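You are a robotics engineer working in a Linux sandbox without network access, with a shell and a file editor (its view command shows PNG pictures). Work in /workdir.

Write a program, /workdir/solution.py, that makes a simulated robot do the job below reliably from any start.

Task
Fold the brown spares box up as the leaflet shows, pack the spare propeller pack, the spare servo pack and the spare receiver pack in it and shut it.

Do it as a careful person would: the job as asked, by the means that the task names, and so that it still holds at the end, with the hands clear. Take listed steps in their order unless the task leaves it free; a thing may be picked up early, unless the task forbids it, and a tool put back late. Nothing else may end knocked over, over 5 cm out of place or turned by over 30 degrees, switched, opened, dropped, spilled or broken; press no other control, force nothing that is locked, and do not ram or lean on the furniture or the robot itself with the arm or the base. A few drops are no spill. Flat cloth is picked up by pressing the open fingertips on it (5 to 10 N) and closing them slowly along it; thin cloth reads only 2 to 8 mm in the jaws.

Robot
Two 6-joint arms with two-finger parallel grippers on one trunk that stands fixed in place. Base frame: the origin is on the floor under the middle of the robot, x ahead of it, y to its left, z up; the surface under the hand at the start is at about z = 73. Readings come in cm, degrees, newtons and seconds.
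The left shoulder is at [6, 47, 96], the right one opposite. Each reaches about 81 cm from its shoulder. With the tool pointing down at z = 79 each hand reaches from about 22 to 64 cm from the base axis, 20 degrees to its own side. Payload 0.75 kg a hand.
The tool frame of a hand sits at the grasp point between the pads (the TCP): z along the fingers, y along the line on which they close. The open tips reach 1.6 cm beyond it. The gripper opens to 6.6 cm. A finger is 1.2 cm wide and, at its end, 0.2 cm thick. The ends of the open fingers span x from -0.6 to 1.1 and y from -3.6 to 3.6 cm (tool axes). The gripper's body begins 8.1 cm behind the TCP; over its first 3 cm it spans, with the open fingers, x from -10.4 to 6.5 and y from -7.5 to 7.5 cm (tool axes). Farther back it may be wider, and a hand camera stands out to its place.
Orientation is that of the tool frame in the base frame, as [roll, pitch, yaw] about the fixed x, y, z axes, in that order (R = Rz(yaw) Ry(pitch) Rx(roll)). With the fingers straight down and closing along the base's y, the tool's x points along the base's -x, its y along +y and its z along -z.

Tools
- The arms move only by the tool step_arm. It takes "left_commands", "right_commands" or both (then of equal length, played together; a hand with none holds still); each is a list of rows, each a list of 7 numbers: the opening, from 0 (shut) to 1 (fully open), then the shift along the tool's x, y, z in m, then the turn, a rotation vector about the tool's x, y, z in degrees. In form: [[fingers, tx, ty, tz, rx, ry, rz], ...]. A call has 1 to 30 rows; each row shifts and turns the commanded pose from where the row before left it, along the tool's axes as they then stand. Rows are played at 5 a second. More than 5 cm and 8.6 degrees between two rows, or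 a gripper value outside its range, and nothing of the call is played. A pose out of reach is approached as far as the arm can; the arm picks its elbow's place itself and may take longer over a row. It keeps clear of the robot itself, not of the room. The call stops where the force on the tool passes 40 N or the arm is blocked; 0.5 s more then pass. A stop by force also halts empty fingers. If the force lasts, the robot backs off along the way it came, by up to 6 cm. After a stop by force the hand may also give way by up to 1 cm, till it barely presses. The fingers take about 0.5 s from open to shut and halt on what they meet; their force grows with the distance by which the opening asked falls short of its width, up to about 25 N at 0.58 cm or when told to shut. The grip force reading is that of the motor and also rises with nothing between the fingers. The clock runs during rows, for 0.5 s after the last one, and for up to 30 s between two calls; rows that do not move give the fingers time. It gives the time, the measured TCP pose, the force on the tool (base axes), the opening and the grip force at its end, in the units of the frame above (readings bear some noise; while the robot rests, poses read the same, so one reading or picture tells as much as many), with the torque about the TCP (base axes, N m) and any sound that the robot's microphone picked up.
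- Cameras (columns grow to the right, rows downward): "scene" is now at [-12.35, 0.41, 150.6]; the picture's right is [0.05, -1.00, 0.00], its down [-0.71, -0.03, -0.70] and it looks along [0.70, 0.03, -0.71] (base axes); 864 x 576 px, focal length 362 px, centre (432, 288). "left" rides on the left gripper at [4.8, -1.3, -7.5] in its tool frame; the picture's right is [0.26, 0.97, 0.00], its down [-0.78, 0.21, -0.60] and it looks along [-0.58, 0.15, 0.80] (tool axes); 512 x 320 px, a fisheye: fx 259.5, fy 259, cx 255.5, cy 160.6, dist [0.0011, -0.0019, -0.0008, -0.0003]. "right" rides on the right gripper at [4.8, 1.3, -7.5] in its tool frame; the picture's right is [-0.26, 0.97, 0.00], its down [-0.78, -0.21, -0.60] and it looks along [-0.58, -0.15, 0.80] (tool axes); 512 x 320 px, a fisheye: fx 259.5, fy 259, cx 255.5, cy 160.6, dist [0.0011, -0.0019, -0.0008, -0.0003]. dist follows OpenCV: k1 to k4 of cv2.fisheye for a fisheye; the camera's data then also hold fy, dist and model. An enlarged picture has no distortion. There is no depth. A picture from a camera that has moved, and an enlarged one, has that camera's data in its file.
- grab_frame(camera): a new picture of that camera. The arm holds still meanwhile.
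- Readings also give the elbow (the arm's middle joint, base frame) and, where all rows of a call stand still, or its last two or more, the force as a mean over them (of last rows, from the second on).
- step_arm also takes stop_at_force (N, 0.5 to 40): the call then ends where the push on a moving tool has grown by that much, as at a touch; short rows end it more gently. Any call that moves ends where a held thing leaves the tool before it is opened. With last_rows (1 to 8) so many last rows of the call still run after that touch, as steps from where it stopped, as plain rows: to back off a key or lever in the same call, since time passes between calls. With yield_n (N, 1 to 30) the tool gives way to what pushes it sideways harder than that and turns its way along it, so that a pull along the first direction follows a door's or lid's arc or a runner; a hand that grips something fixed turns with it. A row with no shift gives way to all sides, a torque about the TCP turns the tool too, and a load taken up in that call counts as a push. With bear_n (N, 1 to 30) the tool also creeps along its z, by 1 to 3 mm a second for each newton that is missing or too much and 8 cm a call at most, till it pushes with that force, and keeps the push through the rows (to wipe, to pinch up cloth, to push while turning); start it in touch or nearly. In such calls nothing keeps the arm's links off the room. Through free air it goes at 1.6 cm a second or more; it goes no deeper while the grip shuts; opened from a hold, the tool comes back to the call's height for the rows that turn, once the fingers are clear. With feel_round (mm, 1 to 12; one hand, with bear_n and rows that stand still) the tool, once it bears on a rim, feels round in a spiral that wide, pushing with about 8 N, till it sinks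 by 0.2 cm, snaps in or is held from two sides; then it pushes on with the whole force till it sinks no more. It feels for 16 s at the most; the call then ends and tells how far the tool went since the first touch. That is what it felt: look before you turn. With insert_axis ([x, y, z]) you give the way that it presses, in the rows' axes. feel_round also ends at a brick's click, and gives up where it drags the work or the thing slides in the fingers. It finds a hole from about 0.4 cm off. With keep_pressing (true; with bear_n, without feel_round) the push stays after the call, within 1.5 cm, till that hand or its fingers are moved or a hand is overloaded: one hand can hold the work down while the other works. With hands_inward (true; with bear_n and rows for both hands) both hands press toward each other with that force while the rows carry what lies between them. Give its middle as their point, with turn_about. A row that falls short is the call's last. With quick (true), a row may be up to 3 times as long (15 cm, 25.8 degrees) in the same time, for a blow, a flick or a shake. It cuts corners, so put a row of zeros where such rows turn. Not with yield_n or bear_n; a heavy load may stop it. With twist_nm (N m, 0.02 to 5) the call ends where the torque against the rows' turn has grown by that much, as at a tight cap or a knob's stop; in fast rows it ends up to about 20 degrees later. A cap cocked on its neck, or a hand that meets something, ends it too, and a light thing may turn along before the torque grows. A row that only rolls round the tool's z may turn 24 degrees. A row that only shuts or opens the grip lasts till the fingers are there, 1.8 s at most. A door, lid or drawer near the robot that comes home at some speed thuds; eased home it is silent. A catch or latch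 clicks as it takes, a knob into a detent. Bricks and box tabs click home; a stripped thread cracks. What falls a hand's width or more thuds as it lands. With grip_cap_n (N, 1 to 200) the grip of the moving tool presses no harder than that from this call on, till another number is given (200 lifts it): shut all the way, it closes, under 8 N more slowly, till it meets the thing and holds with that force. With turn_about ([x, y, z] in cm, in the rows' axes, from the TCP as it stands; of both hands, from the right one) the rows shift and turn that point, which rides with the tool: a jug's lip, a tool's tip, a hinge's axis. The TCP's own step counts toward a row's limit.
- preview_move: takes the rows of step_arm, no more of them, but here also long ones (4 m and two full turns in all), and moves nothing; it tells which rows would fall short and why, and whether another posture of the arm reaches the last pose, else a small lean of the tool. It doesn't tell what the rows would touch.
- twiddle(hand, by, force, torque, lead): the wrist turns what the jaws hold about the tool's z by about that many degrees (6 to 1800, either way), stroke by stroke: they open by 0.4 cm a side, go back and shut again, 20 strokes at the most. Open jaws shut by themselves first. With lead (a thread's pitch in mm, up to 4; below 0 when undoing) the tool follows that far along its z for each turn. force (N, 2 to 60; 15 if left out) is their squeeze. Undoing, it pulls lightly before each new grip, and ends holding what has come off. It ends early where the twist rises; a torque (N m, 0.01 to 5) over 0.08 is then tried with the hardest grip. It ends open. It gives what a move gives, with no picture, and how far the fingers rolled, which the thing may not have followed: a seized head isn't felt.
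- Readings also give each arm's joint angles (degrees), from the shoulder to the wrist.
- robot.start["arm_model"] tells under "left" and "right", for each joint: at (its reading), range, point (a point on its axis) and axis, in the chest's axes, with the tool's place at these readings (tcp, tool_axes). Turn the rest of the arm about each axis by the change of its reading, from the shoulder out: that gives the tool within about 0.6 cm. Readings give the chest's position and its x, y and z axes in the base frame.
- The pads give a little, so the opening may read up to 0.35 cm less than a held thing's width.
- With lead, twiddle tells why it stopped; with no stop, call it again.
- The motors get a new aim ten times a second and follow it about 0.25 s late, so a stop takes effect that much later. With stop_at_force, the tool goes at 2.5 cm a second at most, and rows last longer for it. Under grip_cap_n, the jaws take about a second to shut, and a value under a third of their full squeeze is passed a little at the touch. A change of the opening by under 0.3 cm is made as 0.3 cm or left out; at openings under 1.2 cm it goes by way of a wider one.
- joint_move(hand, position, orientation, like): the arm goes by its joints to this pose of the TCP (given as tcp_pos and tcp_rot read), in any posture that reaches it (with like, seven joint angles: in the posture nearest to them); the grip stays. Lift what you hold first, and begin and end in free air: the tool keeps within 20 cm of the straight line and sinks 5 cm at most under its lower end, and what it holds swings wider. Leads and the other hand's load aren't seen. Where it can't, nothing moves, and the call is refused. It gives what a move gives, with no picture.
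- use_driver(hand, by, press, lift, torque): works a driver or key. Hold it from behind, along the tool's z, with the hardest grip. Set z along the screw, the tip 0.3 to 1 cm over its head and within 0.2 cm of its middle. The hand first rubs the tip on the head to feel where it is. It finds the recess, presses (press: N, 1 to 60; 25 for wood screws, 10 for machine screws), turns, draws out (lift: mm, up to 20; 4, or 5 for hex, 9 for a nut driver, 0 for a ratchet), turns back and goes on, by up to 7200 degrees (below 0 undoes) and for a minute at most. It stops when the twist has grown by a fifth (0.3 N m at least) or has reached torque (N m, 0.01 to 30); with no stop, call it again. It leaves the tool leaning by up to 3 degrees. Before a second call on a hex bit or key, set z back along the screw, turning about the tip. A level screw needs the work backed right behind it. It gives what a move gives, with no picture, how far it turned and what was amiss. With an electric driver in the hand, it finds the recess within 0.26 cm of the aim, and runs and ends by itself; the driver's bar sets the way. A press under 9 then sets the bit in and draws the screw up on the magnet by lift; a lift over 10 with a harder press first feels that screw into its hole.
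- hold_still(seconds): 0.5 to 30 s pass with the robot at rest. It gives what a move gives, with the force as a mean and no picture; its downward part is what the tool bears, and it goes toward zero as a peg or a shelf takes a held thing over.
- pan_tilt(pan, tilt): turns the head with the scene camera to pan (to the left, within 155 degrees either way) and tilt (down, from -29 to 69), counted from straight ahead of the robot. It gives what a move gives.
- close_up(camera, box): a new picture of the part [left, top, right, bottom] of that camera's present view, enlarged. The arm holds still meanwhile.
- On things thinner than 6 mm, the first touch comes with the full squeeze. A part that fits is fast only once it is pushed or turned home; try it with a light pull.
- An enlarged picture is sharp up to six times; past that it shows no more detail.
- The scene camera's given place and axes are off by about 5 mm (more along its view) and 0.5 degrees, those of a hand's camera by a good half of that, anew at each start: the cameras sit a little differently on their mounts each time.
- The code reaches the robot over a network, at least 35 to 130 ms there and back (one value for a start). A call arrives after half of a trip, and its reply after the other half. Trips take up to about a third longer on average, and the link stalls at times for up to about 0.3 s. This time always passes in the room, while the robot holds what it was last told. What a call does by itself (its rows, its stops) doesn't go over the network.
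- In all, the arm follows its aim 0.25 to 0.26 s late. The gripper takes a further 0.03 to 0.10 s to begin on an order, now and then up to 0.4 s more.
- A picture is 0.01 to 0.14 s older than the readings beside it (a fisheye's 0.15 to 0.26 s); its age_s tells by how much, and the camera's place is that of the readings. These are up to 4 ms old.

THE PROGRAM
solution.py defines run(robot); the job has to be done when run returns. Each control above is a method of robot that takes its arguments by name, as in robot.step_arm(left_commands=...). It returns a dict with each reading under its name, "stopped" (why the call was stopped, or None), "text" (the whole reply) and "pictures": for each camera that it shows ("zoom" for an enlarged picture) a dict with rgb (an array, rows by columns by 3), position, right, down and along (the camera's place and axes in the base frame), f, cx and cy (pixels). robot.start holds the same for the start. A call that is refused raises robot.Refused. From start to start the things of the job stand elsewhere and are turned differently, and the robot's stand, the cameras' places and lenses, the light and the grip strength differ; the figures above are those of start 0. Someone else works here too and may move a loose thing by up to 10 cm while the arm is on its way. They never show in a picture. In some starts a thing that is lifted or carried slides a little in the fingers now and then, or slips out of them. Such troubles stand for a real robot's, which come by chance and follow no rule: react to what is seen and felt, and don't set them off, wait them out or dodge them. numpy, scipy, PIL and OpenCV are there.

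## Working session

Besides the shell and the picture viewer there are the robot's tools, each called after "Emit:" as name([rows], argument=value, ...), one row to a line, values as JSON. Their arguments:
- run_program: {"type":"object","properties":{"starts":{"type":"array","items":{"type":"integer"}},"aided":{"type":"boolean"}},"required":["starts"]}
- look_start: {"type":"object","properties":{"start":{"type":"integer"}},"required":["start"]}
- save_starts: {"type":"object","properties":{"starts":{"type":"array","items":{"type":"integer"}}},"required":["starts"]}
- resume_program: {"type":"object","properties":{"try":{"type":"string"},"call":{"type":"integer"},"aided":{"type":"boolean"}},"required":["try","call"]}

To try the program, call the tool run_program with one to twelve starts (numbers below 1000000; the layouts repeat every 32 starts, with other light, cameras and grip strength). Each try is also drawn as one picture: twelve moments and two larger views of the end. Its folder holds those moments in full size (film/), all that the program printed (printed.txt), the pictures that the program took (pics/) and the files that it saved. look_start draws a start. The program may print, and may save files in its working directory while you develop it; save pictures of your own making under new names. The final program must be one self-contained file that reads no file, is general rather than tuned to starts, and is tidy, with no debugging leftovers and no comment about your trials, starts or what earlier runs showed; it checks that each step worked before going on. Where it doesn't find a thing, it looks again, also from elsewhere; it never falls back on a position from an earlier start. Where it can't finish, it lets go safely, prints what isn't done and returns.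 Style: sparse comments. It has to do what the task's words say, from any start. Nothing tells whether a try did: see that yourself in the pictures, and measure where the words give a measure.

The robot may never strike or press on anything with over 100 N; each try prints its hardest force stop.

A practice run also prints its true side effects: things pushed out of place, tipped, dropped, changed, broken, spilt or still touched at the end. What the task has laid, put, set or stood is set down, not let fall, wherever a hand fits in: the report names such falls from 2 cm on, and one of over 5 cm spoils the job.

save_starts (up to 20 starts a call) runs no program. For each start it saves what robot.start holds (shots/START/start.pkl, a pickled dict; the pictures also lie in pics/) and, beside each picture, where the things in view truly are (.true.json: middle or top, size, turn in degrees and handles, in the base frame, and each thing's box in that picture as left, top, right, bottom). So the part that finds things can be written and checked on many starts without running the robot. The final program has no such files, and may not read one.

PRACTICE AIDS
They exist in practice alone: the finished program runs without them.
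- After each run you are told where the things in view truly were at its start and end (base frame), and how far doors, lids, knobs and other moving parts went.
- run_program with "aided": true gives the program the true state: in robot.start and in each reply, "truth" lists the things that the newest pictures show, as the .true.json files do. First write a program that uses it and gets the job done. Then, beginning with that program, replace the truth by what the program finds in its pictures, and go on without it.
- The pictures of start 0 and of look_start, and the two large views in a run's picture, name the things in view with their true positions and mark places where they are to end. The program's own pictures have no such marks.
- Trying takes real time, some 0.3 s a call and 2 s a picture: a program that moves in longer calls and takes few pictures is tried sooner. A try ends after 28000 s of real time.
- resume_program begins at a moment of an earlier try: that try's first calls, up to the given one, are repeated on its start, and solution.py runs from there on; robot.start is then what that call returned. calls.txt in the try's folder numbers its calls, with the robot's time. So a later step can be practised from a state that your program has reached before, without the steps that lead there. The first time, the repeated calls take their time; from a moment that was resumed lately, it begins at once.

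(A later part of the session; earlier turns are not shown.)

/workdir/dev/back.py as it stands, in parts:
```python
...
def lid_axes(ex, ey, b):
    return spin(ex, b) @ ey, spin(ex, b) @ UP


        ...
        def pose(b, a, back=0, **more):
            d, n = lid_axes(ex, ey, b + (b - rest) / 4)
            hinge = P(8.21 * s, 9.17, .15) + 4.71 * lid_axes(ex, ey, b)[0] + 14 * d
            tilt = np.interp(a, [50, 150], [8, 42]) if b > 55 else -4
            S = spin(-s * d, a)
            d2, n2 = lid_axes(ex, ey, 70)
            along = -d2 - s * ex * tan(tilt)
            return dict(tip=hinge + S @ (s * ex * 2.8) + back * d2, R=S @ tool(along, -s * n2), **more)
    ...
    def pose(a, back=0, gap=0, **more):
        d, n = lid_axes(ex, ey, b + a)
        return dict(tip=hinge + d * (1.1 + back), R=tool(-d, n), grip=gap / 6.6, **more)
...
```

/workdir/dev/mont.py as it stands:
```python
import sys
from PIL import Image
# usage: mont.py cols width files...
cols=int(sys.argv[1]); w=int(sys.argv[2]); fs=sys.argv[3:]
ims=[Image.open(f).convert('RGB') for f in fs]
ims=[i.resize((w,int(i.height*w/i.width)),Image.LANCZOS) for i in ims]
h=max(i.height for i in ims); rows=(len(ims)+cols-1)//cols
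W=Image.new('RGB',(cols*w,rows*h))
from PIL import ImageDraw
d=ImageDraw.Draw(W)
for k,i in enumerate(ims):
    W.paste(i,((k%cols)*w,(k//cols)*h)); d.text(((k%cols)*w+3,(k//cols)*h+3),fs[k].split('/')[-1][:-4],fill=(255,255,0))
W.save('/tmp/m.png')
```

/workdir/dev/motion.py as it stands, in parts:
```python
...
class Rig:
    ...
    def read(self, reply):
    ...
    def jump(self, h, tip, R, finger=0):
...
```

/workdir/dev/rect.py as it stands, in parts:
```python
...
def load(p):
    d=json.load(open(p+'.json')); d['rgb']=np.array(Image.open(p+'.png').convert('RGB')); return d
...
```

```bash
cd /workdir && cat dev/tray.py dev/back.py dev/r.py dev/mk.sh dev/dry.py dev/last.sh
```

```text
def tan(d):
    return np.tan(np.radians(d))


def sincos(d):
    return np.sin(np.radians(d)), np.cos(np.radians(d))


def frame():
    P, Rb = true_box()
    return P, Rb[:, 0], Rb[:, 1]


def drag(rig, goal, yaw):
    A, B = rig.A, rig.B
    P, Rb = true_box()
    G = rz(np.radians(yaw))
    spots = {A: (0, -4), B: (0, 20)}
    for h, s in ((B, -1), (A, 1)):
        rig.jump(h, P(*spots[h], 10), tool(G[:, 1] * s * tan(20) - UP, G[:, 0]))
    rig.move(*[[dict(tip=P(*spots[h], 1.5), grip=0), dict(tip=P(*spots[h], .3), speed=3), dict(force=-7 * UP), dict(rows=2)] for h in (A, B)])
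    n = int(np.linalg.norm(P(0, 0)[:2] - goal) + abs(wrap(np.radians(yaw) - np.arctan2(Rb[1, 0], Rb[0, 0]))) * 20) + 2
    to = {h: np.array([*goal, 73.3]) + G @ [*spots[h], 0] for h in (A, B)}
    rig.move(*[[dict(tip=to[h], force=-7 * UP + 6 * unit(to[h] - h.tip), rows=1 + n), dict(rows=2)] for h in (A, B)])
    rig.move(*[[dict(force=0 * UP), dict(tip=h.tip + 10 * UP)] for h in (A, B)])
    snap(rig, 'dragged')


PIN = 19


def side(rig, s):
    A, B = rig.A, rig.B
    P, ex, ey = frame()
    out = ex * s
    RB = tool(-ey * .9 - UP, ex)
    RA = tool(-out * tan(12) + ey * tan(12 if s > 0 else 20) - UP, ex - s * ey * tan(13))
    y, L, H = -4.5, 4.75, 17

    def at(x, z, **more):
        return dict(tip=P(s * x, y, z), finger=s, **more)

    def where():
        p = A.finger(s) - P(0, 0)
        return p @ out, p[2]

    def state(label):
        hsnap(rig, A, f'{label} F={A.felt.round().tolist()} x={where()[0]:.2f} z={where()[1] - za:.2f}')
    rig.jump(A, P(14.8 * s, y, 10), RA, s)
    rig.jump(B, P(s, -.5, 8), RB)
    rig.move([dict(grip=1), at(14.8, 1.5), at(14.8, .2, speed=3), dict(force=-6 * UP), dict(rows=2)],
             [dict(tip=P(s, -.5, 1.5), grip=0), dict(tip=P(s, -.5, .5), speed=3), dict(force=-6 * UP), dict(rows=2)])
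    za = where()[1]
    rig.move([at(13.2, za, force=-7 * UP, speed=3), dict(force=-H * out - 6 * UP, rows=5), dict(rows=2)], [dict(tip=B.at, force=-PIN * UP, rows=3), dict(force=-PIN * UP + 0.65 * H * out, rows=5)])
    print('pin', B.felt)
    x0 = where()[0]

    def arc(a):
        sn, cs = sincos(min(a, 30))
        return at(x0 - L * (1 - cs), za + L * sincos(a)[0], force=-H * out + UP * min(a / 12, 1) * ((7 - H * sn) / cs + 4), speed=3)
    aim = 25
    rig.move([arc(a) for a in (0, 6, 12, 18, aim)] + [dict(rows=1)])
    for _ in range(5):
        angle = np.degrees(np.arcsin(np.clip((where()[1] - za) / L, -1, 1)))
        if angle > 28:
            break
        aim += max(3, 0.7 * (31 - angle))
        rig.move([arc(aim), dict(rows=1)])
    rig.move([dict(force=0 * UP), at(14.6, 2.4, speed=5), at(14.4, za, speed=4), dict(force=-5 * UP)],
             [dict(force=-PIN * UP, rows=6), dict(force=0 * UP), dict(tip=P(s, -.5, 1.5)), dict(tip=P(0, 3, 1.5)), dict(tip=P(0, 3, .5), speed=4), dict(force=-PIN * UP)])

    def arc2(a):
        sn, cs = sincos(a)
        r = np.interp(a, [75, 135], [3.3, 3.3])
        z = np.interp(a, [15, 45, 75], [0, 2.0, 3.2]) if a < 78 else r * sn
        x = L * cs - (L * sn - z) * tan(12) if a < 78 else r * cs
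        push = -out * np.interp(a, [15, 45, 75, 135], [13, 10, 8, 7]) + UP * np.interp(a, [15, 25, 45, 75, 135], [0, 6, 2, -1, -9])
        return at(x0 + .5 - L + x, za + z, grip=np.interp(a, [60, 90], [1, .6]), force=push, speed=3)
    rig.move([at(13.0, za, speed=3), dict(force=-12 * out - 4 * UP)], [dict(force=-PIN * UP + 4 * out)])
    for angles in ((15, 22, 30), (45, 60), (75, 90, 105), (120, 133)):
        rig.move([arc2(a) for a in angles] + [dict(rows=1)])
    rig.move([dict(rows=4)])
    z1 = where()[1]
    for k in range(1, 12):
        rig.move([dict(force=A.force - 1.3 * UP, tip=A.tip - .05 * UP - .04 * out), dict(rows=1)])
        if z1 - where()[1] > .45:
            break
    rig.move([dict(arc2(120), force=-3 * out), dict(arc2(100), force=0 * UP), at(10.5, 4.0, speed=4, grip=.8), at(11, 11)], [dict(force=-PIN * UP)])
    rig.move([], [dict(force=0 * UP), dict(tip=B.tip + 9 * UP + 3 * ey)])
    snap(rig, 'free')


def pin(rig, h, tip, R, force):
    rig.jump(h, tip + 10 * UP, R)
    rig.go(h, [dict(tip=tip + 1.2 * UP, grip=0), dict(tip=tip, speed=3), dict(force=-5 * UP), dict(rows=1)])
    rig.go(h, [dict(tip=h.at, force=-force * UP)])


def twist_flap(rig, h, hinge, axis, flap, along, reach, angles, label='', spring=70):
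    """Grips a flap that runs from hinge along flap, and turns it about axis."""
    normal = np.cross(axis, flap)

    def pose(a, back=0, flip=1, **more):
        S = spin(axis, a)
        return dict(tip=hinge + S @ (flap * reach - along * back), R=S @ tool(along, normal * flip), **more)
    flip = min((1, -1), key=lambda f: abs(h.joints(pose(angles[-1] / 2, 0, f)['tip'], pose(angles[-1] / 2, 0, f)['R'])[5]))
    rig.jump(h, **pose(0, 7, flip))
    rig.go(h, [dict(grip=.7), pose(0, 0, flip, speed=6), dict(grip=0, rows=3), dict(rows=2)])
    done = 0
    for goal in angles:
        rig.go(h, [pose(a, 0, flip) for a in np.linspace(done, goal, 2 + int((goal - done) / 13))[1:]] + [dict(rows=1)])
        done = goal
        hsnap(rig, h, f'{label} {goal} F {h.felt.round()}')
    rig.robot.hold_still(seconds=3)
    rig.go(h, [pose(a, 0, flip) for a in np.linspace(done, done - spring, 6)[1:]] + [dict(grip=.3), dict(rows=2), pose(done - spring, 7, flip)])
    hsnap(rig, h, f'{label} free')


def front_ears(rig):
    A, B = rig.A, rig.B
    P, ex, ey = frame()
    pin(rig, B, P(0, 11.5, .5), tool(-ey * .9 - UP, ex), 15)
    for s in (1, -1):
        sn, cs = sincos(91)
        up = UP * sn + ex * s * cs
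        twist_flap(rig, A, P(8.65 * s, -8.81, .15) + up * 2.8, -s * up, spin(-s * up, -8) @ -ey, -up, 4.5, (60, 110, 150, 168), 'ear')
    rig.move([], [dict(force=0 * UP), dict(tip=B.tip + 9 * UP + 3 * ey)])
    snap(rig, 'ears')


def front_lift(rig):
    A, B = rig.A, rig.B
    P, ex, ey = frame()
    pin(rig, B, P(0, 3, .5), tool(-ey * .9 - UP, ex), PIN)
    RA = tool(ey * tan(12) - UP, -ey)
    L, H = 9.5, 13

    def at(y, z, **more):
        return dict(tip=P(0, -y, z), finger=1, **more)

    def where():
        p = A.finger(1) - P(0, 0)
        return -p @ ey, p[2]

    def state(label):
        hsnap(rig, A, f'{label} F={A.felt.round().tolist()} y={where()[0]:.2f} z={where()[1] - za:.2f}')
    rig.jump(A, P(0, -20.2, 8), RA, 1)
    rig.move([dict(grip=1), at(20.2, 1.5), at(20.2, .2, speed=3), dict(force=-6 * UP), dict(rows=2)])
    za = where()[1]
    rig.move([at(18.7, za, force=-5 * UP + 4 * ey, speed=3), dict(force=H * ey - 5 * UP, rows=4), dict(rows=2)], [dict(rows=3), dict(force=-PIN * UP - 0.3 * H * ey, rows=4)])
    y0 = where()[0]
    state(f'push za={za:.2f}')

    def arc(a):
        sn, cs = sincos(a)
        return at(y0 - L * (1 - cs), za + L * sn, force=H * (ey * cs - UP * sn) + min(a / 15, 1) * 5.5 * (UP * cs + ey * sn), speed=4)
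    for angles in ((0, 5, 10, 15, 20),):
        rig.move([arc(a) for a in angles] + [dict(rows=1)])
        state(f'a{angles[-1]}')
    rig.move([dict(force=0 * UP), at(20.5, 5.5), at(20.5, 3)], [dict(force=-PIN * UP)])
    state('free')
    rig.move([dict(tip=A.tip + 6 * UP)], [dict(force=0 * UP), dict(tip=B.tip + 9 * UP + 3 * ey)])
    snap(rig, 'lifted')


def front_raise(rig):
    A, B = rig.A, rig.B
    P, ex, ey = frame()
    pin(rig, B, P(0, 5, .5), tool(-ey * .9 - UP, ex), 11)

    def at(y, z, lean, gap, fy=0, fz=0, speed=4):
        return dict(tip=P(0, y, z), R=tool(ey * tan(lean) - UP, -ey), finger=1, grip=gap / 6.6, force=fy * ey + fz * UP, speed=speed)

    def held(a, phi, push):
        (sa, ca), (sp, cp) = sincos(a), sincos(phi)
        return at(-9.15 - 4.7 * ca - 2.8 * cp, .15 + 4.7 * sa + 2.8 * sp, 90 - phi, 0, push * sa, push * ca, 6)

    def state(label):
        p = A.finger(1) - P(0, 0)
        hsnap(rig, A, f'{label} y={p @ ey:.2f} z={p[2]:.2f} gap={A.gap:.1f} F={A.felt.round().tolist()}')
    rig.jump(A, P(0, -20.5, 8), at(0, 0, 35, 6.6)['R'], 1)
    rig.move([dict(grip=1), at(-20.3, 1.5, 35, 6.6, speed=8), at(-20.3, .2, 35, 6.6, 0, -3, 3), dict(rows=1)])
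    z = A.finger(1)[2] - 73 + .15
    rig.move([at(y, z, 35, 6.6, 0, 0, 3) for y in (-20.3, -17.8)])
    rig.move([at(-17.2, 1, 35, 5, 4, 3), at(-16.4, 1.9, 35, 3.5, 4, 3), at(-15.9, 2.4, 35, 2, 4, 3), dict(rows=1)])
    rig.move([at(-15.9, 2.6, 35, 0, 3, 3), dict(rows=3)])
    for rows in (((15, 55, 5), (30, 60, 6), (45, 70, 6)), ((60, 78, 6), (72, 88, 5), (82, 100, 4))):
        rig.move([held(*r) for r in rows] + [dict(rows=2)])
        state(rows[-1])
    rig.move([dict(rows=8), at(-10.5, 7, 5, 2, 2), at(-13, 6.5, 20, 4), at(-17, 6, 30, 6, speed=6), at(-20, 10, 35, 6, speed=10)])
    state('free')


def front_roll(rig):
    A, B = rig.A, rig.B
    P, ex, ey = frame()

    def at(y, z, lean, gap, fy=0, fz=0, speed=4):
        return dict(tip=P(0, y - .6, z), R=tool(ey * tan(lean) - UP, -ey), finger=-1, grip=gap / 6.6, force=fy * ey + fz * UP, speed=speed)
    rig.move([at(-19, 13, 40, 4, speed=10), at(-19, 6.5, 42, 4, speed=10), at(-15.5, 6.3, 42, 4, speed=8)])
    rig.move([at(*row) for row in ((-12.5, 7.6, 42, 4, 3, 1), (-10, 8.1, 42, 4, 3, 0), (-8.2, 7.6, 38, 4.2, 3, -2))])
    rig.move([at(*row) for row in ((-7.1, 6.5, 28, 4.2, 3, -4), (-6.4, 5.1, 17, 4.3, 2, -6), (-5.8, 3.6, 6, 4.1, 2, -7), (-5.4, 2.4, 0, 3.7, 0, -6), (-5.6, 1.5, 0, 3.3, 0, -5),
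                                   (-6.2, 1.3, 0, 2.6, 0, -3), (-6.9, 1.4, 0, 1.9, 0, 0), (-7.6, 1.6, 0, 1.2, 0, 1), (-7.8, 1.7, 0, 0, 0, 1))] + [dict(rows=2)])
    for _ in range(4):
        rig.move([dict(rows=4)])
        if A.gap < 1:
            break
    hsnap(rig, A, f'pinched {A.gap} {A.felt.round()}')
    rig.clicks = 0
    for f in (16, 20, 23, 26, 26, 28):
        rig.move([dict(force=-f * UP), dict(rows=3)])
        hsnap(rig, A, f'down {A.gap} {A.felt.round()} z={A.at[2] - 73:.2f}')
        if rig.clicks:
            break
    rig.move([dict(grip=.4, force=0 * UP), dict(rows=2), dict(tip=A.tip + 6 * UP)], [dict(rows=4), dict(force=0 * UP), dict(tip=B.tip + 9 * UP + 3 * ey)])
    snap(rig, 'rolled')


def tray_grip(P, ex, ey, pitch=0, x=0, **more):
    S = spin(ex, pitch)
    edge = P(0, -9.3 if pitch > 0 else 9.3)
    return dict(tip=edge + S @ (P(x, -8.8, 2) - edge), R=S @ tool(-UP - ex * x * .05, -ey), **more)


def hold_tray(rig, x=0, again=False):
    A = rig.A
    P, ex, ey = frame()
    g = tray_grip(P, ex, ey, 0, x)
    if again:
        rig.move([dict(grip=.4, force=0 * UP), dict(tip=A.tip + 4 * UP), dict(g, tip=g['tip'] + 4 * UP)])
    else:
        rig.jump(A, g['tip'] + 7 * UP, g['R'])
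    rig.move([dict(grip=.5), g, dict(grip=0, rows=2), dict(force=-3 * UP, rows=2)])
    print('tray gap', A.gap)


def carry(rig, goal, yaw=180):
    A = rig.A
    for _ in range(3):
        P, ex, ey = frame()
        G = rz(np.radians(yaw)) @ np.c_[ex, ey, UP].T
        if np.linalg.norm(P(0, 0)[:2] - goal) < .6 and G[0, 0] > .999:
            break
        tip = np.array([*goal, 73]) + G @ (A.tip - P(0, 0))
        rig.move([dict(tip=A.tip + .7 * UP, force=0 * UP), dict(tip=tip + .7 * UP, R=G @ A.R, speed=5), dict(tip=tip), dict(force=-3 * UP), dict(rows=1)])
        if DRY:
            TRUE['brown spares box'] = dict(centre=[*goal, 73], yaw=yaw)
        snap(rig, 'carried')


def back_ears(rig, which=(1, -1)):
    B = rig.B
    for s in which:
        P, ex, ey = frame()
        hold_tray(rig, -5.5 if s > 0 else 3, True)
        twist_flap(rig, B, P(8.65 * s, 8.82, 2.9), s * UP, spin(s * UP, -10) @ ey, -UP, 4.2, (110, 170), 'ear')
    hold_tray(rig, 0, True)
    snap(rig, 'back ears')


def lid_axes(ex, ey, b):
    return spin(ex, b) @ ey, spin(ex, b) @ UP


def back_wall(rig):
    A, B = rig.A, rig.B
    P, ex, ey = frame()
    R = tool(-ey * tan(35) - UP, -ey)

    def under(y, z, gap=6.6, **more):
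        return dict(tip=P(0, y, z), R=R, finger=-1, grip=gap / 6.6, **more)

    def held(b, back=0, gap=0, **more):
        d, n = lid_axes(ex, ey, b)
        d2, n2 = lid_axes(ex, ey, min(b, 55 + b / 3))
        return dict(tip=P(0, 9.17, .15) + d * (23.3 + back), R=tool(-d2, n2), grip=gap / 6.6, **more)
    rig.jump(B, P(0, 36.3, 8), R, -1)
    rig.move([], [under(36.3, .9, speed=6), dict(rows=1)])
    flat, S = dict(tip=A.tip, R=A.R), spin(ex, 16)
    rig.move([dict(force=0 * UP), dict(tip=P(0, -9.3) + S @ (A.tip - P(0, -9.3)), R=S @ A.R), dict(rows=1)])
    hsnap(rig, B, 'pitched')
    rig.move([], [under(32.8, .9, speed=5)])

    def lifted(b, gap):
        sn, cs = sincos(b)
        return under(9.17 + 23.3 * cs, 23.3 * sn, gap, speed=8)
    rig.move([dict(rows=2), dict(flat, rows=6), dict(force=-5 * UP)], [lifted(b, 6.6) for b in (10, 20)])
    hsnap(rig, B, 'b20')
    rig.move([], [lifted(b, g) for b, g in ((30, 5), (40, 3), (50, 1.5))] + [held(55), dict(rows=3)])
    hsnap(rig, B, f'gap {B.gap}')
    for part in ((65, 75, 85, 93, 102),):
        rig.move([], [held(b, force=2 * lid_axes(ex, ey, b)[0]) for b in part] + [dict(rows=1)])
        snap(rig, f'{part[-1]} {B.felt.round()}', P(0, 14, 14))
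    rig.move([], [dict(rows=15)] + [held(b, force=0 * UP) for b in (90, 78, 65, 52, 44)] + [held(42, 0, 4), held(42, 6, 4)])
    snap(rig, 'back wall', P(0, 14, 14))


def wings(rig, which=(1, -1), top=156):
    B = rig.B
    for s in which:
        P, ex, ey = frame()
        rest = 34

        def pose(b, a, back=0, **more):
            d, n = lid_axes(ex, ey, b + (b - rest) / 4)
            hinge = P(8.21 * s, 9.17, .15) + 4.71 * lid_axes(ex, ey, b)[0] + 14 * d
            tilt = np.interp(a, [50, 150], [8, 42]) if b > 55 else -4
            S = spin(-s * d, a)
            d2, n2 = lid_axes(ex, ey, 70)
            along = -d2 - s * ex * tan(tilt)
            return dict(tip=hinge + S @ (s * ex * 2.8) + back * d2, R=S @ tool(along, -s * n2), **more)
        rig.jump(B, **pose(rest, 0, 7))
        rig.move([dict(force=-7 * UP)], [dict(grip=1), pose(rest, 0, speed=6), pose(48, 0, speed=6), pose(56, 0, speed=6), pose(63, 0, speed=6, grip=.4), dict(grip=0, rows=2), dict(rows=2)])
        hsnap(rig, B, f'gap {B.gap}')
        done = 0
        for goal in (50, 100, top):
            rig.move([], [pose(63, a) for a in np.linspace(done, goal, 5)[1:]] + [dict(rows=1)])
            done = goal
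            hsnap(rig, B, f'wing {goal} gap {B.gap} F {B.felt.round()} {rig.last[B.name + "_moment"]}')
        snap(rig, 'held', P(0, 14, 14))
        rig.robot.hold_still(seconds=3)
        rig.move([], [pose(63, a) for a in np.linspace(done, done - 55, 5)[1:]] + [dict(grip=.4), dict(rows=2), pose(63, done - 55, 7)])
        snap(rig, 'wing free', P(0, 14, 14))


def flap(rig, b=35, top=102):
    B = rig.B
    P, ex, ey = frame()
    hinge = P(0, 9.17, .15) + lid_axes(ex, ey, b)[0] * 22

    def pose(a, back=0, gap=0, **more):
        d, n = lid_axes(ex, ey, b + a)
        return dict(tip=hinge + d * (1.1 + back), R=tool(-d, n), grip=gap / 6.6, **more)
    rig.jump(B, pose(0, 7)['tip'], pose(0)['R'])
    rig.move([dict(force=-7 * UP)], [pose(0, 7, 6.6), pose(0, 0, 6.6, speed=6), pose(0, rows=4), dict(rows=2)])
    hsnap(rig, B, f'gap {B.gap}')
    pull = 2 * lid_axes(ex, ey, b)[0]
    for part in ((15, 30, 45, 60), (75, 90, top)):
        rig.move([], [pose(a, force=pull) for a in part] + [dict(rows=1)])
        snap(rig, f'flap {part[-1]} gap {B.gap} F {B.felt.round()}', P(0, 14, 14))
    rig.move([], [dict(rows=5)] + [pose(a, force=0 * UP) for a in (85, 70, 55)] + [pose(50, 0, 4), pose(50, 7, 4)])
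    snap(rig, 'flap', P(0, 14, 14))

def run(robot):
    rig = Rig(robot)
    snap(rig, 'start')
    rig.A.grip = 0
    wings(rig, (1,))
    flap(rig)
#!/bin/bash
cd /workdir; cat dev/kin.py dev/motion.py dev/body.py dev/blank.py dev/dbg.py "$@" > solution.py; python3 -m py_compile solution.py
"""python3 dev/dry.py 'cx,cy,yaw' 'statement' : dry run of steps in solution.py, prints joint ranges and clearances per move"""
import sys, io, contextlib, pickle
import numpy as np
from scipy.spatial import cKDTree
G = {}
exec(open('/workdir/solution.py').read(), G)
cx, cy, yaw = map(float, sys.argv[1].split(','))
G['TRUE']['brown spares box'] = dict(centre=[cx, cy, 73.1], yaw=yaw, tilt=0)
for n in ('snap', 'hsnap', 'tell'):
    G[n] = lambda *a, **k: None
G['DRY'] = True
G['print'] = lambda *a, **k: None
Rig, Hand = G['Rig'], G['Hand']
start = pickle.load(open('/workdir/shots/1/start.pkl', 'rb'))
class Fake:
    def __getattr__(self, n):
        return lambda **k: dict(start, stopped=None, text='')
fake = Fake(); fake.start = start
Rig.read = G['_read']
rig = Rig(fake)
def echo(self, reply):
    for h in (self.A, self.B):
        h.at, h.gap = h.tip, h.grip * 6.6
Rig.read = echo
trace = {}
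_cmd = Hand.command
def cmd(self, q, force):
    trace.setdefault(self, []).append(q)
    return _cmd(self, q, force)
Hand.command = cmd
def look(h, q, grip):
    p, R = h.chain.fk(q)
    P, _ = G['arm_points'](h, p + R @ G['TIP'], R, grip)
    body = p + G['hand_points'](grip * 6.6, h.side)[0] @ R.T
    return P, body[:, 2].min() - 73
def report(kind, g0):
    T = {h: trace.get(h, [h.q]) for h in (rig.A, rig.B)}
    n = max(map(len, T.values()))
    d = plat = low = 99; far = 0
    for k in sorted(set(list(range(0, n, 3)) + [n - 1])):
        S = [look(h, T[h][min(k, len(T[h]) - 1)], h.grip) for h in T]
        d = min(d, cKDTree(S[0][0]).query(S[1][0][::2])[0].min())
        for (P, l), h in zip(S, T):
            if h in trace:
                plat = min(plat, np.hypot(np.maximum(P[:, 0] - 14.3, 0), np.maximum(P[:, 2] - 91.2, 0)).min()); low = min(low, l)
                far = max(far, (P[:, 0] - (P[:, 2] - 73) * .2)[P[:, 2] < 100].max(initial=0))
    s = ''
    for h, name in ((rig.A, 'A'), (rig.B, 'B')):
        if h in trace:
            Q = np.degrees(trace[h])
            s += f' {name} q1<{Q[:,1].max():.0f} q3 {Q[0,3]:.0f}>{Q[-1,3]:.0f} q4 {Q[:,4].min():.0f}..{Q[:,4].max():.0f} q5 {Q[:,5].min():.0f}..{Q[:,5].max():.0f}'
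    print(f'{kind}{s} | d {d:.1f} plat {plat:.1f} low {low:.1f} far {far:.0f}')
    trace.clear()
for name in ('move', 'jump'):
    def wrapd(f, name):
        def g(self, *a, **k):
            trace.clear(); r = f(self, *a, **k); report(name[0], None); return r
        return g
    setattr(Rig, name, wrapd(getattr(Rig, name), name))
G['rig'] = rig
try:
    exec(sys.argv[2], G)
except G['Stuck'] as e:
    print('STUCK', e)
#!/bin/bash
# montage of the pictures of the newest run: last.sh cols width [first] [count] [pattern]
d=${RUN:-$(ls -d runs/* | tail -1)}; echo $d
fs=$(ls $d/pics/*${5}.png | grep -v /000_ | tail -n +${3:-1} | head -${4:-99})
python3 dev/mont.py $1 $2 $fs
```

Emit:
resume_program(try="048_start1", call=247, aided=true)

```text
start 1: the program ran to its end; ended at 432 s after 24 calls; force stops 0; side effects: spares box is still touched; spares box front is still touched; spares box inner is still touched; picture: runs/049_start1/film.png
truly, at the start (base frame, cm): brown spares box middle [43.8, 7.8, 73.1], turned -174.0 degrees; spare propeller pack middle [42.7, -34.8, 73.9], turned -165.0 degrees; brown spares box inside top [43.8, 7.6, 73.3], turned -174.0 degrees; spare servo pack middle [37.0, 32.9, 74.0], turned 39.0 degrees; spare receiver pack middle [47.3, 41.4, 74.0], turned 45.0 degrees; brown spares box inner wall middle [42.1, 24.6, 73.1], turned to 0.0 degrees (shut 90.0, open 0.0); brown spares box wall top middle [42.4, 22.0, 73.1], turned to -0.0 degrees (shut 90.0, open 0.0); brown spares box front wall middle [42.6, 19.3, 73.1], turned to -0.0 degrees (shut 90.0, open 0.0); brown spares box left front ear middle [53.6, 20.6, 73.1], turned to -0.0 degrees (shut 90.0, open 0.0); brown spares box right front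 ear middle [31.7, 18.4, 73.1], turned to -0.0 degrees (shut 90.0, open 0.0); brown spares box right back ear middle [34.0, -4.7, 73.1], turned to 0.0 degrees (shut 90.0, open 0.0); brown spares box left side middle [54.8, 8.9, 73.1], turned to 0.0 degrees (shut 90.0, open 0.0); brown spares box right side middle [32.8, 6.7, 73.1], turned to 0.0 degrees (shut 90.0, open 0.0); brown spares box right lid wing middle [36.1, -15.9, 73.1], turned to 0.0 degrees (shut 90.0, open 0.0); brown spares box back wall middle [44.9, -3.7, 73.1], turned to -0.0 degrees (shut 90.0, open 0.0); brown spares box lid middle [46.0, -14.6, 73.1], turned to 0.0 degrees (shut 90.0, open 0.0)
truly, at the end (base frame, cm): brown spares box middle [37.4, 3.2, 73.1], turned -178.0 degrees; spare propeller pack middle [42.7, -35.5, 73.9], turned -164.0 degrees; brown spares box inside top [37.4, 3.0, 73.3], turned -178.0 degrees; spare servo pack middle [37.0, 32.9, 74.0], turned 39.0 degrees; spare receiver pack middle [47.3, 41.4, 74.0], turned 45.0 degrees; brown spares box front wall middle [37.2, 12.4, 75.5], turned to 89.6 degrees (shut 90.0, open 0.0); brown spares box inner wall middle [37.2, 11.7, 75.7], turned to 101.5 degrees (shut 90.0, open 0.0); brown spares box wall top middle [37.2, 12.1, 77.9], turned to 78.9 degrees (shut 90.0, open 0.0); brown spares box left front ear middle [43.0, 12.2, 75.6], turned to 89.6 degrees (shut 90.0, open 0.0); brown spares box right front ear middle [31.5, 11.9, 75.5], turned to 89.6 degrees (shut 90.0, open 0.0); brown spares box lid flap middle [38.2, -23.8, 87.9], turned to 53.1 degrees (shut 90.0, open 0.0); brown spares box left side middle [46.1, 3.5, 75.5], turned to 88.7 degrees (shut 90.0, open 0.0); brown spares box right side middle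 [28.8, 3.0, 75.5], turned to 90.2 degrees (shut 90.0, open 0.0); brown spares box lid middle [38.0, -16.8, 80.9], turned to 2.0 degrees (shut 90.0, open 0.0); brown spares box left lid wing middle [46.4, -15.8, 82.6], turned to 82.6 degrees (shut 90.0, open 0.0); brown spares box left back ear middle [43.7, -5.5, 75.6], turned to 89.4 degrees (shut 90.0, open 0.0)
truly, parts that move: brown spares box inner wall turns from 90 (shut) to 0 (open) degrees: 0 at the start, 0 to 101.8 on the way, 101.5 at the end; brown spares box wall top turns from 90 (shut) to 0 (open) degrees: -0 at the start, -0 to 78.9 on the way, 78.9 at the end; brown spares box front wall turns from 90 (shut) to 0 (open) degrees: -0 at the start, -0 to 90.5 on the way, 89.6 at the end; brown spares box left front ear turns from 90 (shut) to 0 (open) degrees: -0 at the start, -0 to 90 on the way, 89.6 at the end; brown spares box right front ear turns from 90 (shut) to 0 (open) degrees: -0 at the start, -0 to 89.6 on the way, 89.6 at the end; brown spares box right back ear turns from 90 (shut) to 0 (open) degrees: 0 at the start, 0 to 90.2 on the way, 90.1 at the end; brown spares box left side turns from 90 (shut) to 0 (open) degrees: 0 at the start, 0 to 88.8 on the way, 88.7 at the end; brown spares box right side turns from 90 (shut) to 0 (open) degrees: 0 at the start, 0 to 90.3 on the way, 90.2 at the end
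start box 37.3,3.3,-179 rs=90 ls=89 lfe=90 fw=90 top=79 iw=102 rbe=90 lbe=90 bw=32 lw=83 flap=-8
gap 0.0 box 37.3,3.3,-179 rfe=90
wing 50 gap 0.0 F [-2. -3. -1.] [0.01, -0.05, 0.07] box 37.3,3.3,-179 
wing 100 gap 0.0 F [-4. -6.  0.] [0.06, -0.03, 0.08] box 37.3,3.3,-179 
wing 156 gap 0.0 F [-1.  0.  1.] [0.01, -0.08, 0.03] box 37.3,3.3,-179 
held box 37.3,3.3,-179 
wing free box 37.3,3.3,-179 
gap 0.2 box 37.3,3.3,-179 lid=2 flap=-2
flap 60 gap 0.2 F [-5. -2. -2.] box 37.3,3.2,-179 flap=58
flap 102 gap 0.2 F [-5. -4.  1.] box 37.4,3.2,-179 flap=100
flap box 37.4,3.2,-178 flap=53
```

```bash
cd /workdir && ls runs/049_start1/pics; dev/last.sh 4 480 1 12 ""
```

```text
294_zoom.json
294_zoom.png
295_scene.json
295_scene.png
296_zoom.json
296_zoom.png
299_right.json
299_right.png
301_right.json
301_right.png
303_right.json
303_right.png
305_right.json
305_right.png
306_zoom.json
306_zoom.png
310_zoom.json
310_zoom.png
313_right.json
313_right.png
315_zoom.json
315_zoom.png
317_zoom.json
317_zoom.png
319_zoom.json
319_zoom.png
runs/049_start1
```

View /tmp/m.png

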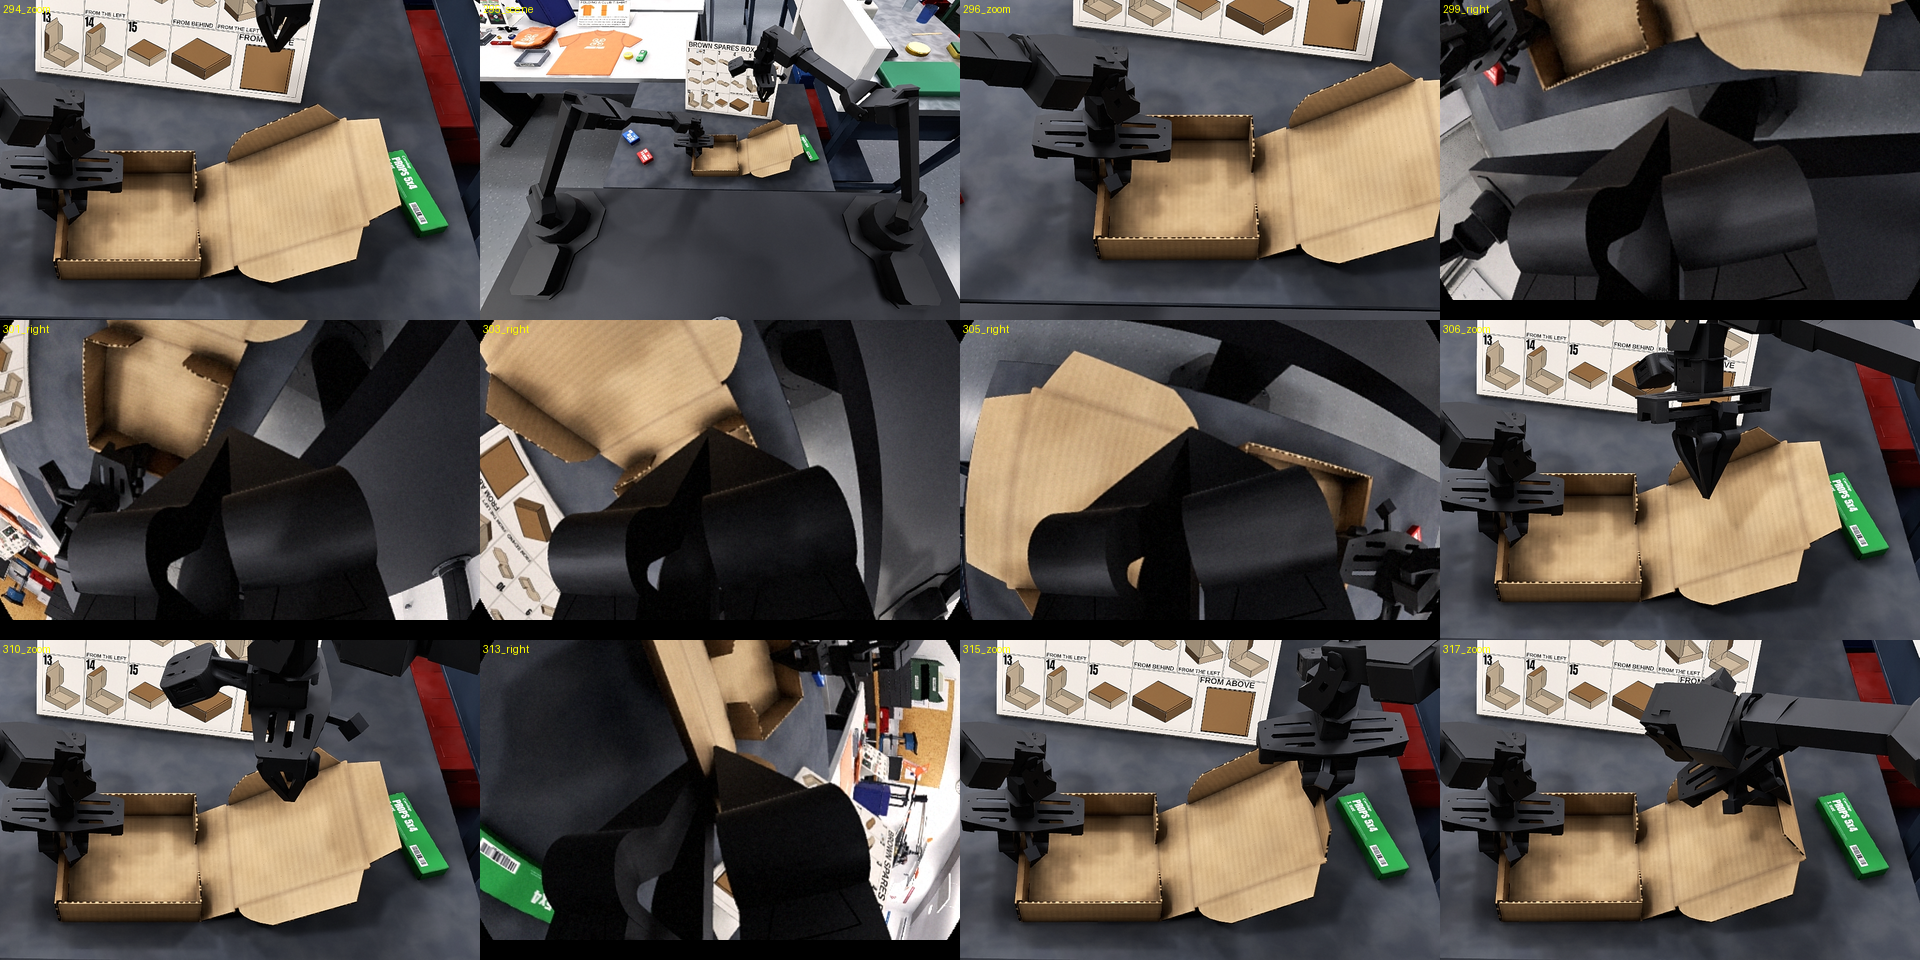

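```bash
cd /workdir && python3 - <<'E'
import re
s=open('dev/back.py').read()
s=s.replace("4.71 * lid_axes(ex, ey, b)[0] + 14 * d","4.71 * lid_axes(ex, ey, b)[0] + np.interp(b, [48, 63], [12, 13.8]) * d")
s=s.replace("rig.jump(B, **pose(rest, 0, 7))","rig.jump(B, **pose(rest, 0, 9))")
open('dev/back.py','w').write(s)
E
dev/mk.sh dev/tray.py dev/back.py dev/r.py; python3 dev/dry.py 37.3,3.3,181 'wings(rig,(1,))' | head -4
```

```text
j B q1<-8 q3 23>23 q4 53..53 q5 -158..-158 | d 43.5 plat 10.3 low 23.6 far 29
m A q1<14 q3 0>0 q4 80..80 q5 -24..-24 B q1<7 q3 23>7 q4 34..53 q5 -165..-127 | d 35.0 plat 3.2 low 16.0 far 41
m B q1<7 q3 6>4 q4 39..50 q5 -120..-74 | d 31.4 plat 7.7 low 23.0 far 26
m B q1<24 q3 2>1 q4 52..80 q5 -68..-25 | d 21.9 plat 9.0 low 24.7 far 33
```

Emit:
resume_program(try="048_start1", call=247, aided=true)

```text
start 1: the program ran to its end; ended at 432 s after 24 calls; force stops 0; side effects: spares box is still touched; spares box front is still touched; spares box inner is still touched; picture: runs/050_start1/film.png
truly, at the start (base frame, cm): brown spares box middle [43.8, 7.8, 73.1], turned -174.0 degrees; spare propeller pack middle [42.7, -34.8, 73.9], turned -165.0 degrees; brown spares box inside top [43.8, 7.6, 73.3], turned -174.0 degrees; spare servo pack middle [37.0, 32.9, 74.0], turned 39.0 degrees; spare receiver pack middle [47.3, 41.4, 74.0], turned 45.0 degrees; brown spares box inner wall middle [42.1, 24.6, 73.1], turned to 0.0 degrees (shut 90.0, open 0.0); brown spares box wall top middle [42.4, 22.0, 73.1], turned to -0.0 degrees (shut 90.0, open 0.0); brown spares box front wall middle [42.6, 19.3, 73.1], turned to -0.0 degrees (shut 90.0, open 0.0); brown spares box left front ear middle [53.6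, 20.6, 73.1], turned to -0.0 degrees (shut 90.0, open 0.0); brown spares box right front ear middle [31.7, 18.4, 73.1], turned to -0.0 degrees (shut 90.0, open 0.0); brown spares box right back ear middle [34.0, -4.7, 73.1], turned to 0.0 degrees (shut 90.0, open 0.0); brown spares box left side middle [54.8, 8.9, 73.1], turned to 0.0 degrees (shut 90.0, open 0.0); brown spares box right side middle [32.8, 6.7, 73.1], turned to 0.0 degrees (shut 90.0, open 0.0); brown spares box right lid wing middle [36.1, -15.9, 73.1], turned to 0.0 degrees (shut 90.0, open 0.0); brown spares box back wall middle [44.9, -3.7, 73.1], turned to -0.0 degrees (shut 90.0, open 0.0); brown spares box lid middle [46.0, -14.6, 73.1], turned to 0.0 degrees (shut 90.0, open 0.0)
truly, at the end (base frame, cm): brown spares box middle [37.3, 3.2, 73.1], turned -179.0 degrees; spare propeller pack middle [42.7, -35.5, 73.9], turned -164.0 degrees; brown spares box inside top [37.3, 3.1, 73.3], turned -179.0 degrees; spare servo pack middle [37.0, 32.9, 74.0], turned 39.0 degrees; spare receiver pack middle [47.3, 41.4, 74.0], turned 45.0 degrees; brown spares box front wall middle [37.2, 12.4, 75.5], turned to 89.6 degrees (shut 90.0, open 0.0); brown spares box inner wall middle [37.2, 11.8, 75.7], turned to 101.5 degrees (shut 90.0, open 0.0); brown spares box wall top middle [37.2, 12.1, 77.9], turned to 78.9 degrees (shut 90.0, open 0.0); brown spares box left front ear middle [43.0, 12.2, 75.6], turned to 89.6 degrees (shut 90.0, open 0.0); brown spares box right front ear middle [31.5, 12.0, 75.5], turned to 89.6 degrees (shut 90.0, open 0.0); brown spares box lid flap middle [37.7, -23.9, 87.9], turned to 52.4 degrees (shut 90.0, open 0.0); brown spares box left side middle [46.0, 3.4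, 75.5], turned to 88.7 degrees (shut 90.0, open 0.0); brown spares box right side middle [28.7, 3.1, 75.5], turned to 90.2 degrees (shut 90.0, open 0.0); brown spares box lid middle [37.6, -16.8, 80.9], turned to 2.0 degrees (shut 90.0, open 0.0); brown spares box right lid wing middle [29.3, -16.1, 82.5], turned to 87.8 degrees (shut 90.0, open 0.0); brown spares box left lid wing middle [46.1, -15.9, 82.5], turned to 82.6 degrees (shut 90.0, open 0.0)
truly, parts that move: brown spares box inner wall turns from 90 (shut) to 0 (open) degrees: 0 at the start, 0 to 101.5 on the way, 101.5 at the end; brown spares box wall top turns from 90 (shut) to 0 (open) degrees: -0 at the start, -0 to 78.9 on the way, 78.9 at the end; brown spares box front wall turns from 90 (shut) to 0 (open) degrees: -0 at the start, -0 to 89.7 on the way, 89.6 at the end; brown spares box left front ear turns from 90 (shut) to 0 (open) degrees: -0 at the start, -0 to 89.6 on the way, 89.6 at the end; brown spares box right front ear turns from 90 (shut) to 0 (open) degrees: -0 at the start, -0 to 89.6 on the way, 89.6 at the end; brown spares box right back ear turns from 90 (shut) to 0 (open) degrees: 0 at the start, 0 to 90.1 on the way, 90.1 at the end; brown spares box left side turns from 90 (shut) to 0 (open) degrees: 0 at the start, 0 to 88.7 on the way, 88.7 at the end; brown spares box right side turns from 90 (shut) to 0 (open) degrees: 0 at the start, 0 to 90.2 on the way, 90.2 at the end
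start box 37.3,3.3,-179 rs=90 ls=89 fw=90 top=79 iw=102 rbe=90 lbe=90 bw=32 lw=83 flap=-8
gap 0.2 box 37.3,3.3,-179 rfe=90 lfe=90 lid=6
wing 50 gap 0.2 F [-3. -4. -1.] [0.19, -0.02, 0.26] box 37.3,3.3,-179 bw=62 lid=8 rw=50
wing 100 gap 0.2 F [-4. -3. -3.] [0.42, -0.07, 0.25] box 37.2,3.2,-179 lid=10 rw=99
wing 156 gap 0.22 F [-2.  0.  1.] [0.0, -0.45, 0.67] box 37.2,3.3,-180 lid=7 rw=152 flap=-50
held box 37.2,3.3,-180 
wing free box 37.3,3.3,-180 bw=32 lid=1 rw=88
gap 0.2 box 37.3,3.3,-180 flap=-2
flap 60 gap 0.2 F [-4. -1. -2.] box 37.2,3.3,-180 lid=3 flap=58
flap 102 gap 0.2 F [-6. -4. -1.] box 37.3,3.2,-179 flap=100
flap box 37.3,3.2,-179 flap=52
```

```bash
cd /workdir; tail -3 runs/050_start1/calls.txt | cut -c1-200; python3 - <<'E'
import json,glob,numpy as np
t=json.load(open('shots/1/pics/000_scene.true.json'))
t=t if isinstance(t,list) else t.get('things',t)
for x in t:
    if 'pack' in x['name'] or x['name'] in('brown spares box','brown spares box inside') : print(x)
print([x['name'] for x in t if 'spares' not in x['name']])
for k in range(32):
    T={}
    for f in glob.glob(f'shots/{k}/pics/000_*.true.json'):
        t=json.load(open(f)); t=t if isinstance(t,list) else t.get('things',t)
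        T.update({x['name']:x for x in t})
    s=f"{k:2d} box {T['brown spares box']['centre'][0]:.0f},{T['brown spares box']['centre'][1]:.0f},{T['brown spares box']['yaw']%360:.0f}"
    for n in('propeller','servo','receiver'):
        x=T.get(f'spare {n} pack')
        if x:
            c=x['centre']; d=np.hypot(c[0]-6,abs(c[1])-47)
            s+=f" | {n[:4]} {c[0]:.0f},{c[1]:.0f},{x['yaw']%180:.0f} d{d:.0f}"
    print(s)
E
```

```text
269 427.3 s close_up
270 431.7 s step_arm
271 431.8 s close_up
{'name': 'brown spares box', 'centre': [43.8, 7.8, 73.1], 'size': [17.3, 18.3, 0.3], 'yaw': -174.0, 'tilt': 0, 'foot_top_z': [73.0, 73.3], 'box': [369, 233, 448, 296]}
{'name': 'spare propeller pack', 'centre': [42.7, -34.8, 73.9], 'size': [13.5, 4.0, 1.8], 'yaw': -165.0, 'tilt': 0, 'foot_top_z': [73.0, 74.8], 'box': [565, 242, 608, 293]}
{'name': 'brown spares box inside', 'top': [43.8, 7.6, 73.3], 'size': [14.6, 14.6], 'yaw': -174.0}
{'name': 'spare servo pack', 'centre': [37.0, 32.9, 74.0], 'size': [6.0, 4.5, 2.0], 'yaw': 39.0, 'tilt': 0, 'foot_top_z': [73.0, 75.0], 'box': [282, 267, 313, 297]}
{'name': 'spare receiver pack', 'centre': [47.3, 41.4, 74.0], 'size': [7.0, 4.5, 2.0], 'yaw': 45.0, 'tilt': 0, 'foot_top_z': [73.0, 75.0], 'box': [256, 233, 289, 262]}
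['spare propeller pack', 'spare servo pack', 'spare receiver pack']
 0 box 49,5,174 | prop 37,-32,152 d35 | serv 36,39,66 d31 | rece 63,34,33 d59
 1 box 44,8,186 | prop 43,-35,15 d39 | serv 37,33,39 d34 | rece 47,41,45 d42
 2 box 38,6,181 | prop 46,-38,138 d41 | serv 48,33,152 d44 | rece 59,33,177 d54
 3 box 46,-3,170 | prop 38,-45,95 d32 | serv 35,31,92 d34 | rece 63,29,109 d60
 4 box 43,-6,198 | prop 31,-31,122 d30 | serv 32,24,156 d35 | rece 49,22,111 d49
 5 box 47,8,153 | prop 55,-30,85 d52 | serv 44,38,10 d39 | rece 34,28,25 d34
 6 box 43,7,164 | prop 47,-45,152 d41 | serv 67,30,92 d63 | rece 46,32,8 d42
 7 box 44,7,161 | prop 54,-32,141 d50 | serv 31,34,143 d28 | rece 47,38,131 d42
 8 box 51,1,182 | prop 41,-41,21 d36 | serv 45,27,97 d44 | rece 58,34,79 d54
 9 box 40,3,199 | prop 35,-37,32 d31 | serv 36,32,17 d33 | rece 45,29,168 d43
10 box 36,17,182 | prop 37,-31,30 d34 | serv 32,43,57 d27 | rece 53,39,140 d48
11 box 41,14,190 | prop 38,-30,26 d36 | serv 36,43,11 d30 | rece 53,42,148 d47
12 box 40,4,189 | prop 30,-36,132 d26 | serv 32,29,54 d31 | rece 32,39,62 d28
13 box 46,6,173 | prop 41,-38,118 d36 | serv 38,33,102 d34 | rece 56,36,129 d51
14 box 42,15,181 | prop 38,-25,156 d38 | serv 43,44,52 d37 | rece 56,39,20 d51
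15 box 41,14,188 | prop 51,-26,18 d49 | serv 57,34,95 d53 | rece 45,44,141 d39
16 box 48,16,164 | prop 44,-27,56 d43 | serv 44,45,127 d39 | rece 61,40,44 d55
17 box 35,-2,188 | prop 55,-49,166 d49 | serv 28,23,60 d32 | rece 50,26,11 d49
18 box 43,0,148 | prop 48,-40,47 d43 | serv 36,32,11 d34 | rece 62,34,5 d57
19 box 34,-3,210 | prop 47,-44,129 d41 | serv 35,30,144 d33 | rece 45,24,43 d45
20 box 45,5,166 | prop 51,-38,124 d46 | serv 36,28,153 d36 | rece 65,22,151 d64
21 box 39,-5,171 | prop 45,-45,23 d39 | serv 32,32,8 d30 | rece 35,22,169 d38
22 box 48,0,187 | prop 38,-39,112 d34 | serv 34,28,169 d34 | rece 66,24,19 d64
23 box 42,7,200 | prop 34,-36,116 d30 | serv 29,29,113 d29 | rece 55,26,97 d54
24 box 44,-2,179 | prop 38,-46,17 d32 | serv 65,18,20 d66 | rece 51,24,64 d51
25 box 46,2,169 | prop 46,-41,168 d40 | serv 52,27,131 d50 | rece 35,25,58 d37
26 box 44,6,182 | prop 33,-39,3 d28 | serv 27,7,85 d45 | rece 43,34,86 d39
27 box 42,9,148 | prop 60,-25,85 d59 | serv 44,35,141 d39 | rece 58,31,94 d55
28 box 44,-8,4 | prop 42,-42,112 d36 | serv 43,34,165 d40 | rece 30,31,178 d28
29 box 41,6,151 | prop 34,-36,119 d31 | serv 30,26,106 d32 | rece 57,28,12 d54
30 box 36,7,184 | prop 41,-38,137 d36 | serv 38,33,53 d35 | rece 56,32,75 d53
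31 box 40,5,185 | prop 54,-38,55 d49 | serv 55,29,151 d52 | rece 65,28,158 d62
```

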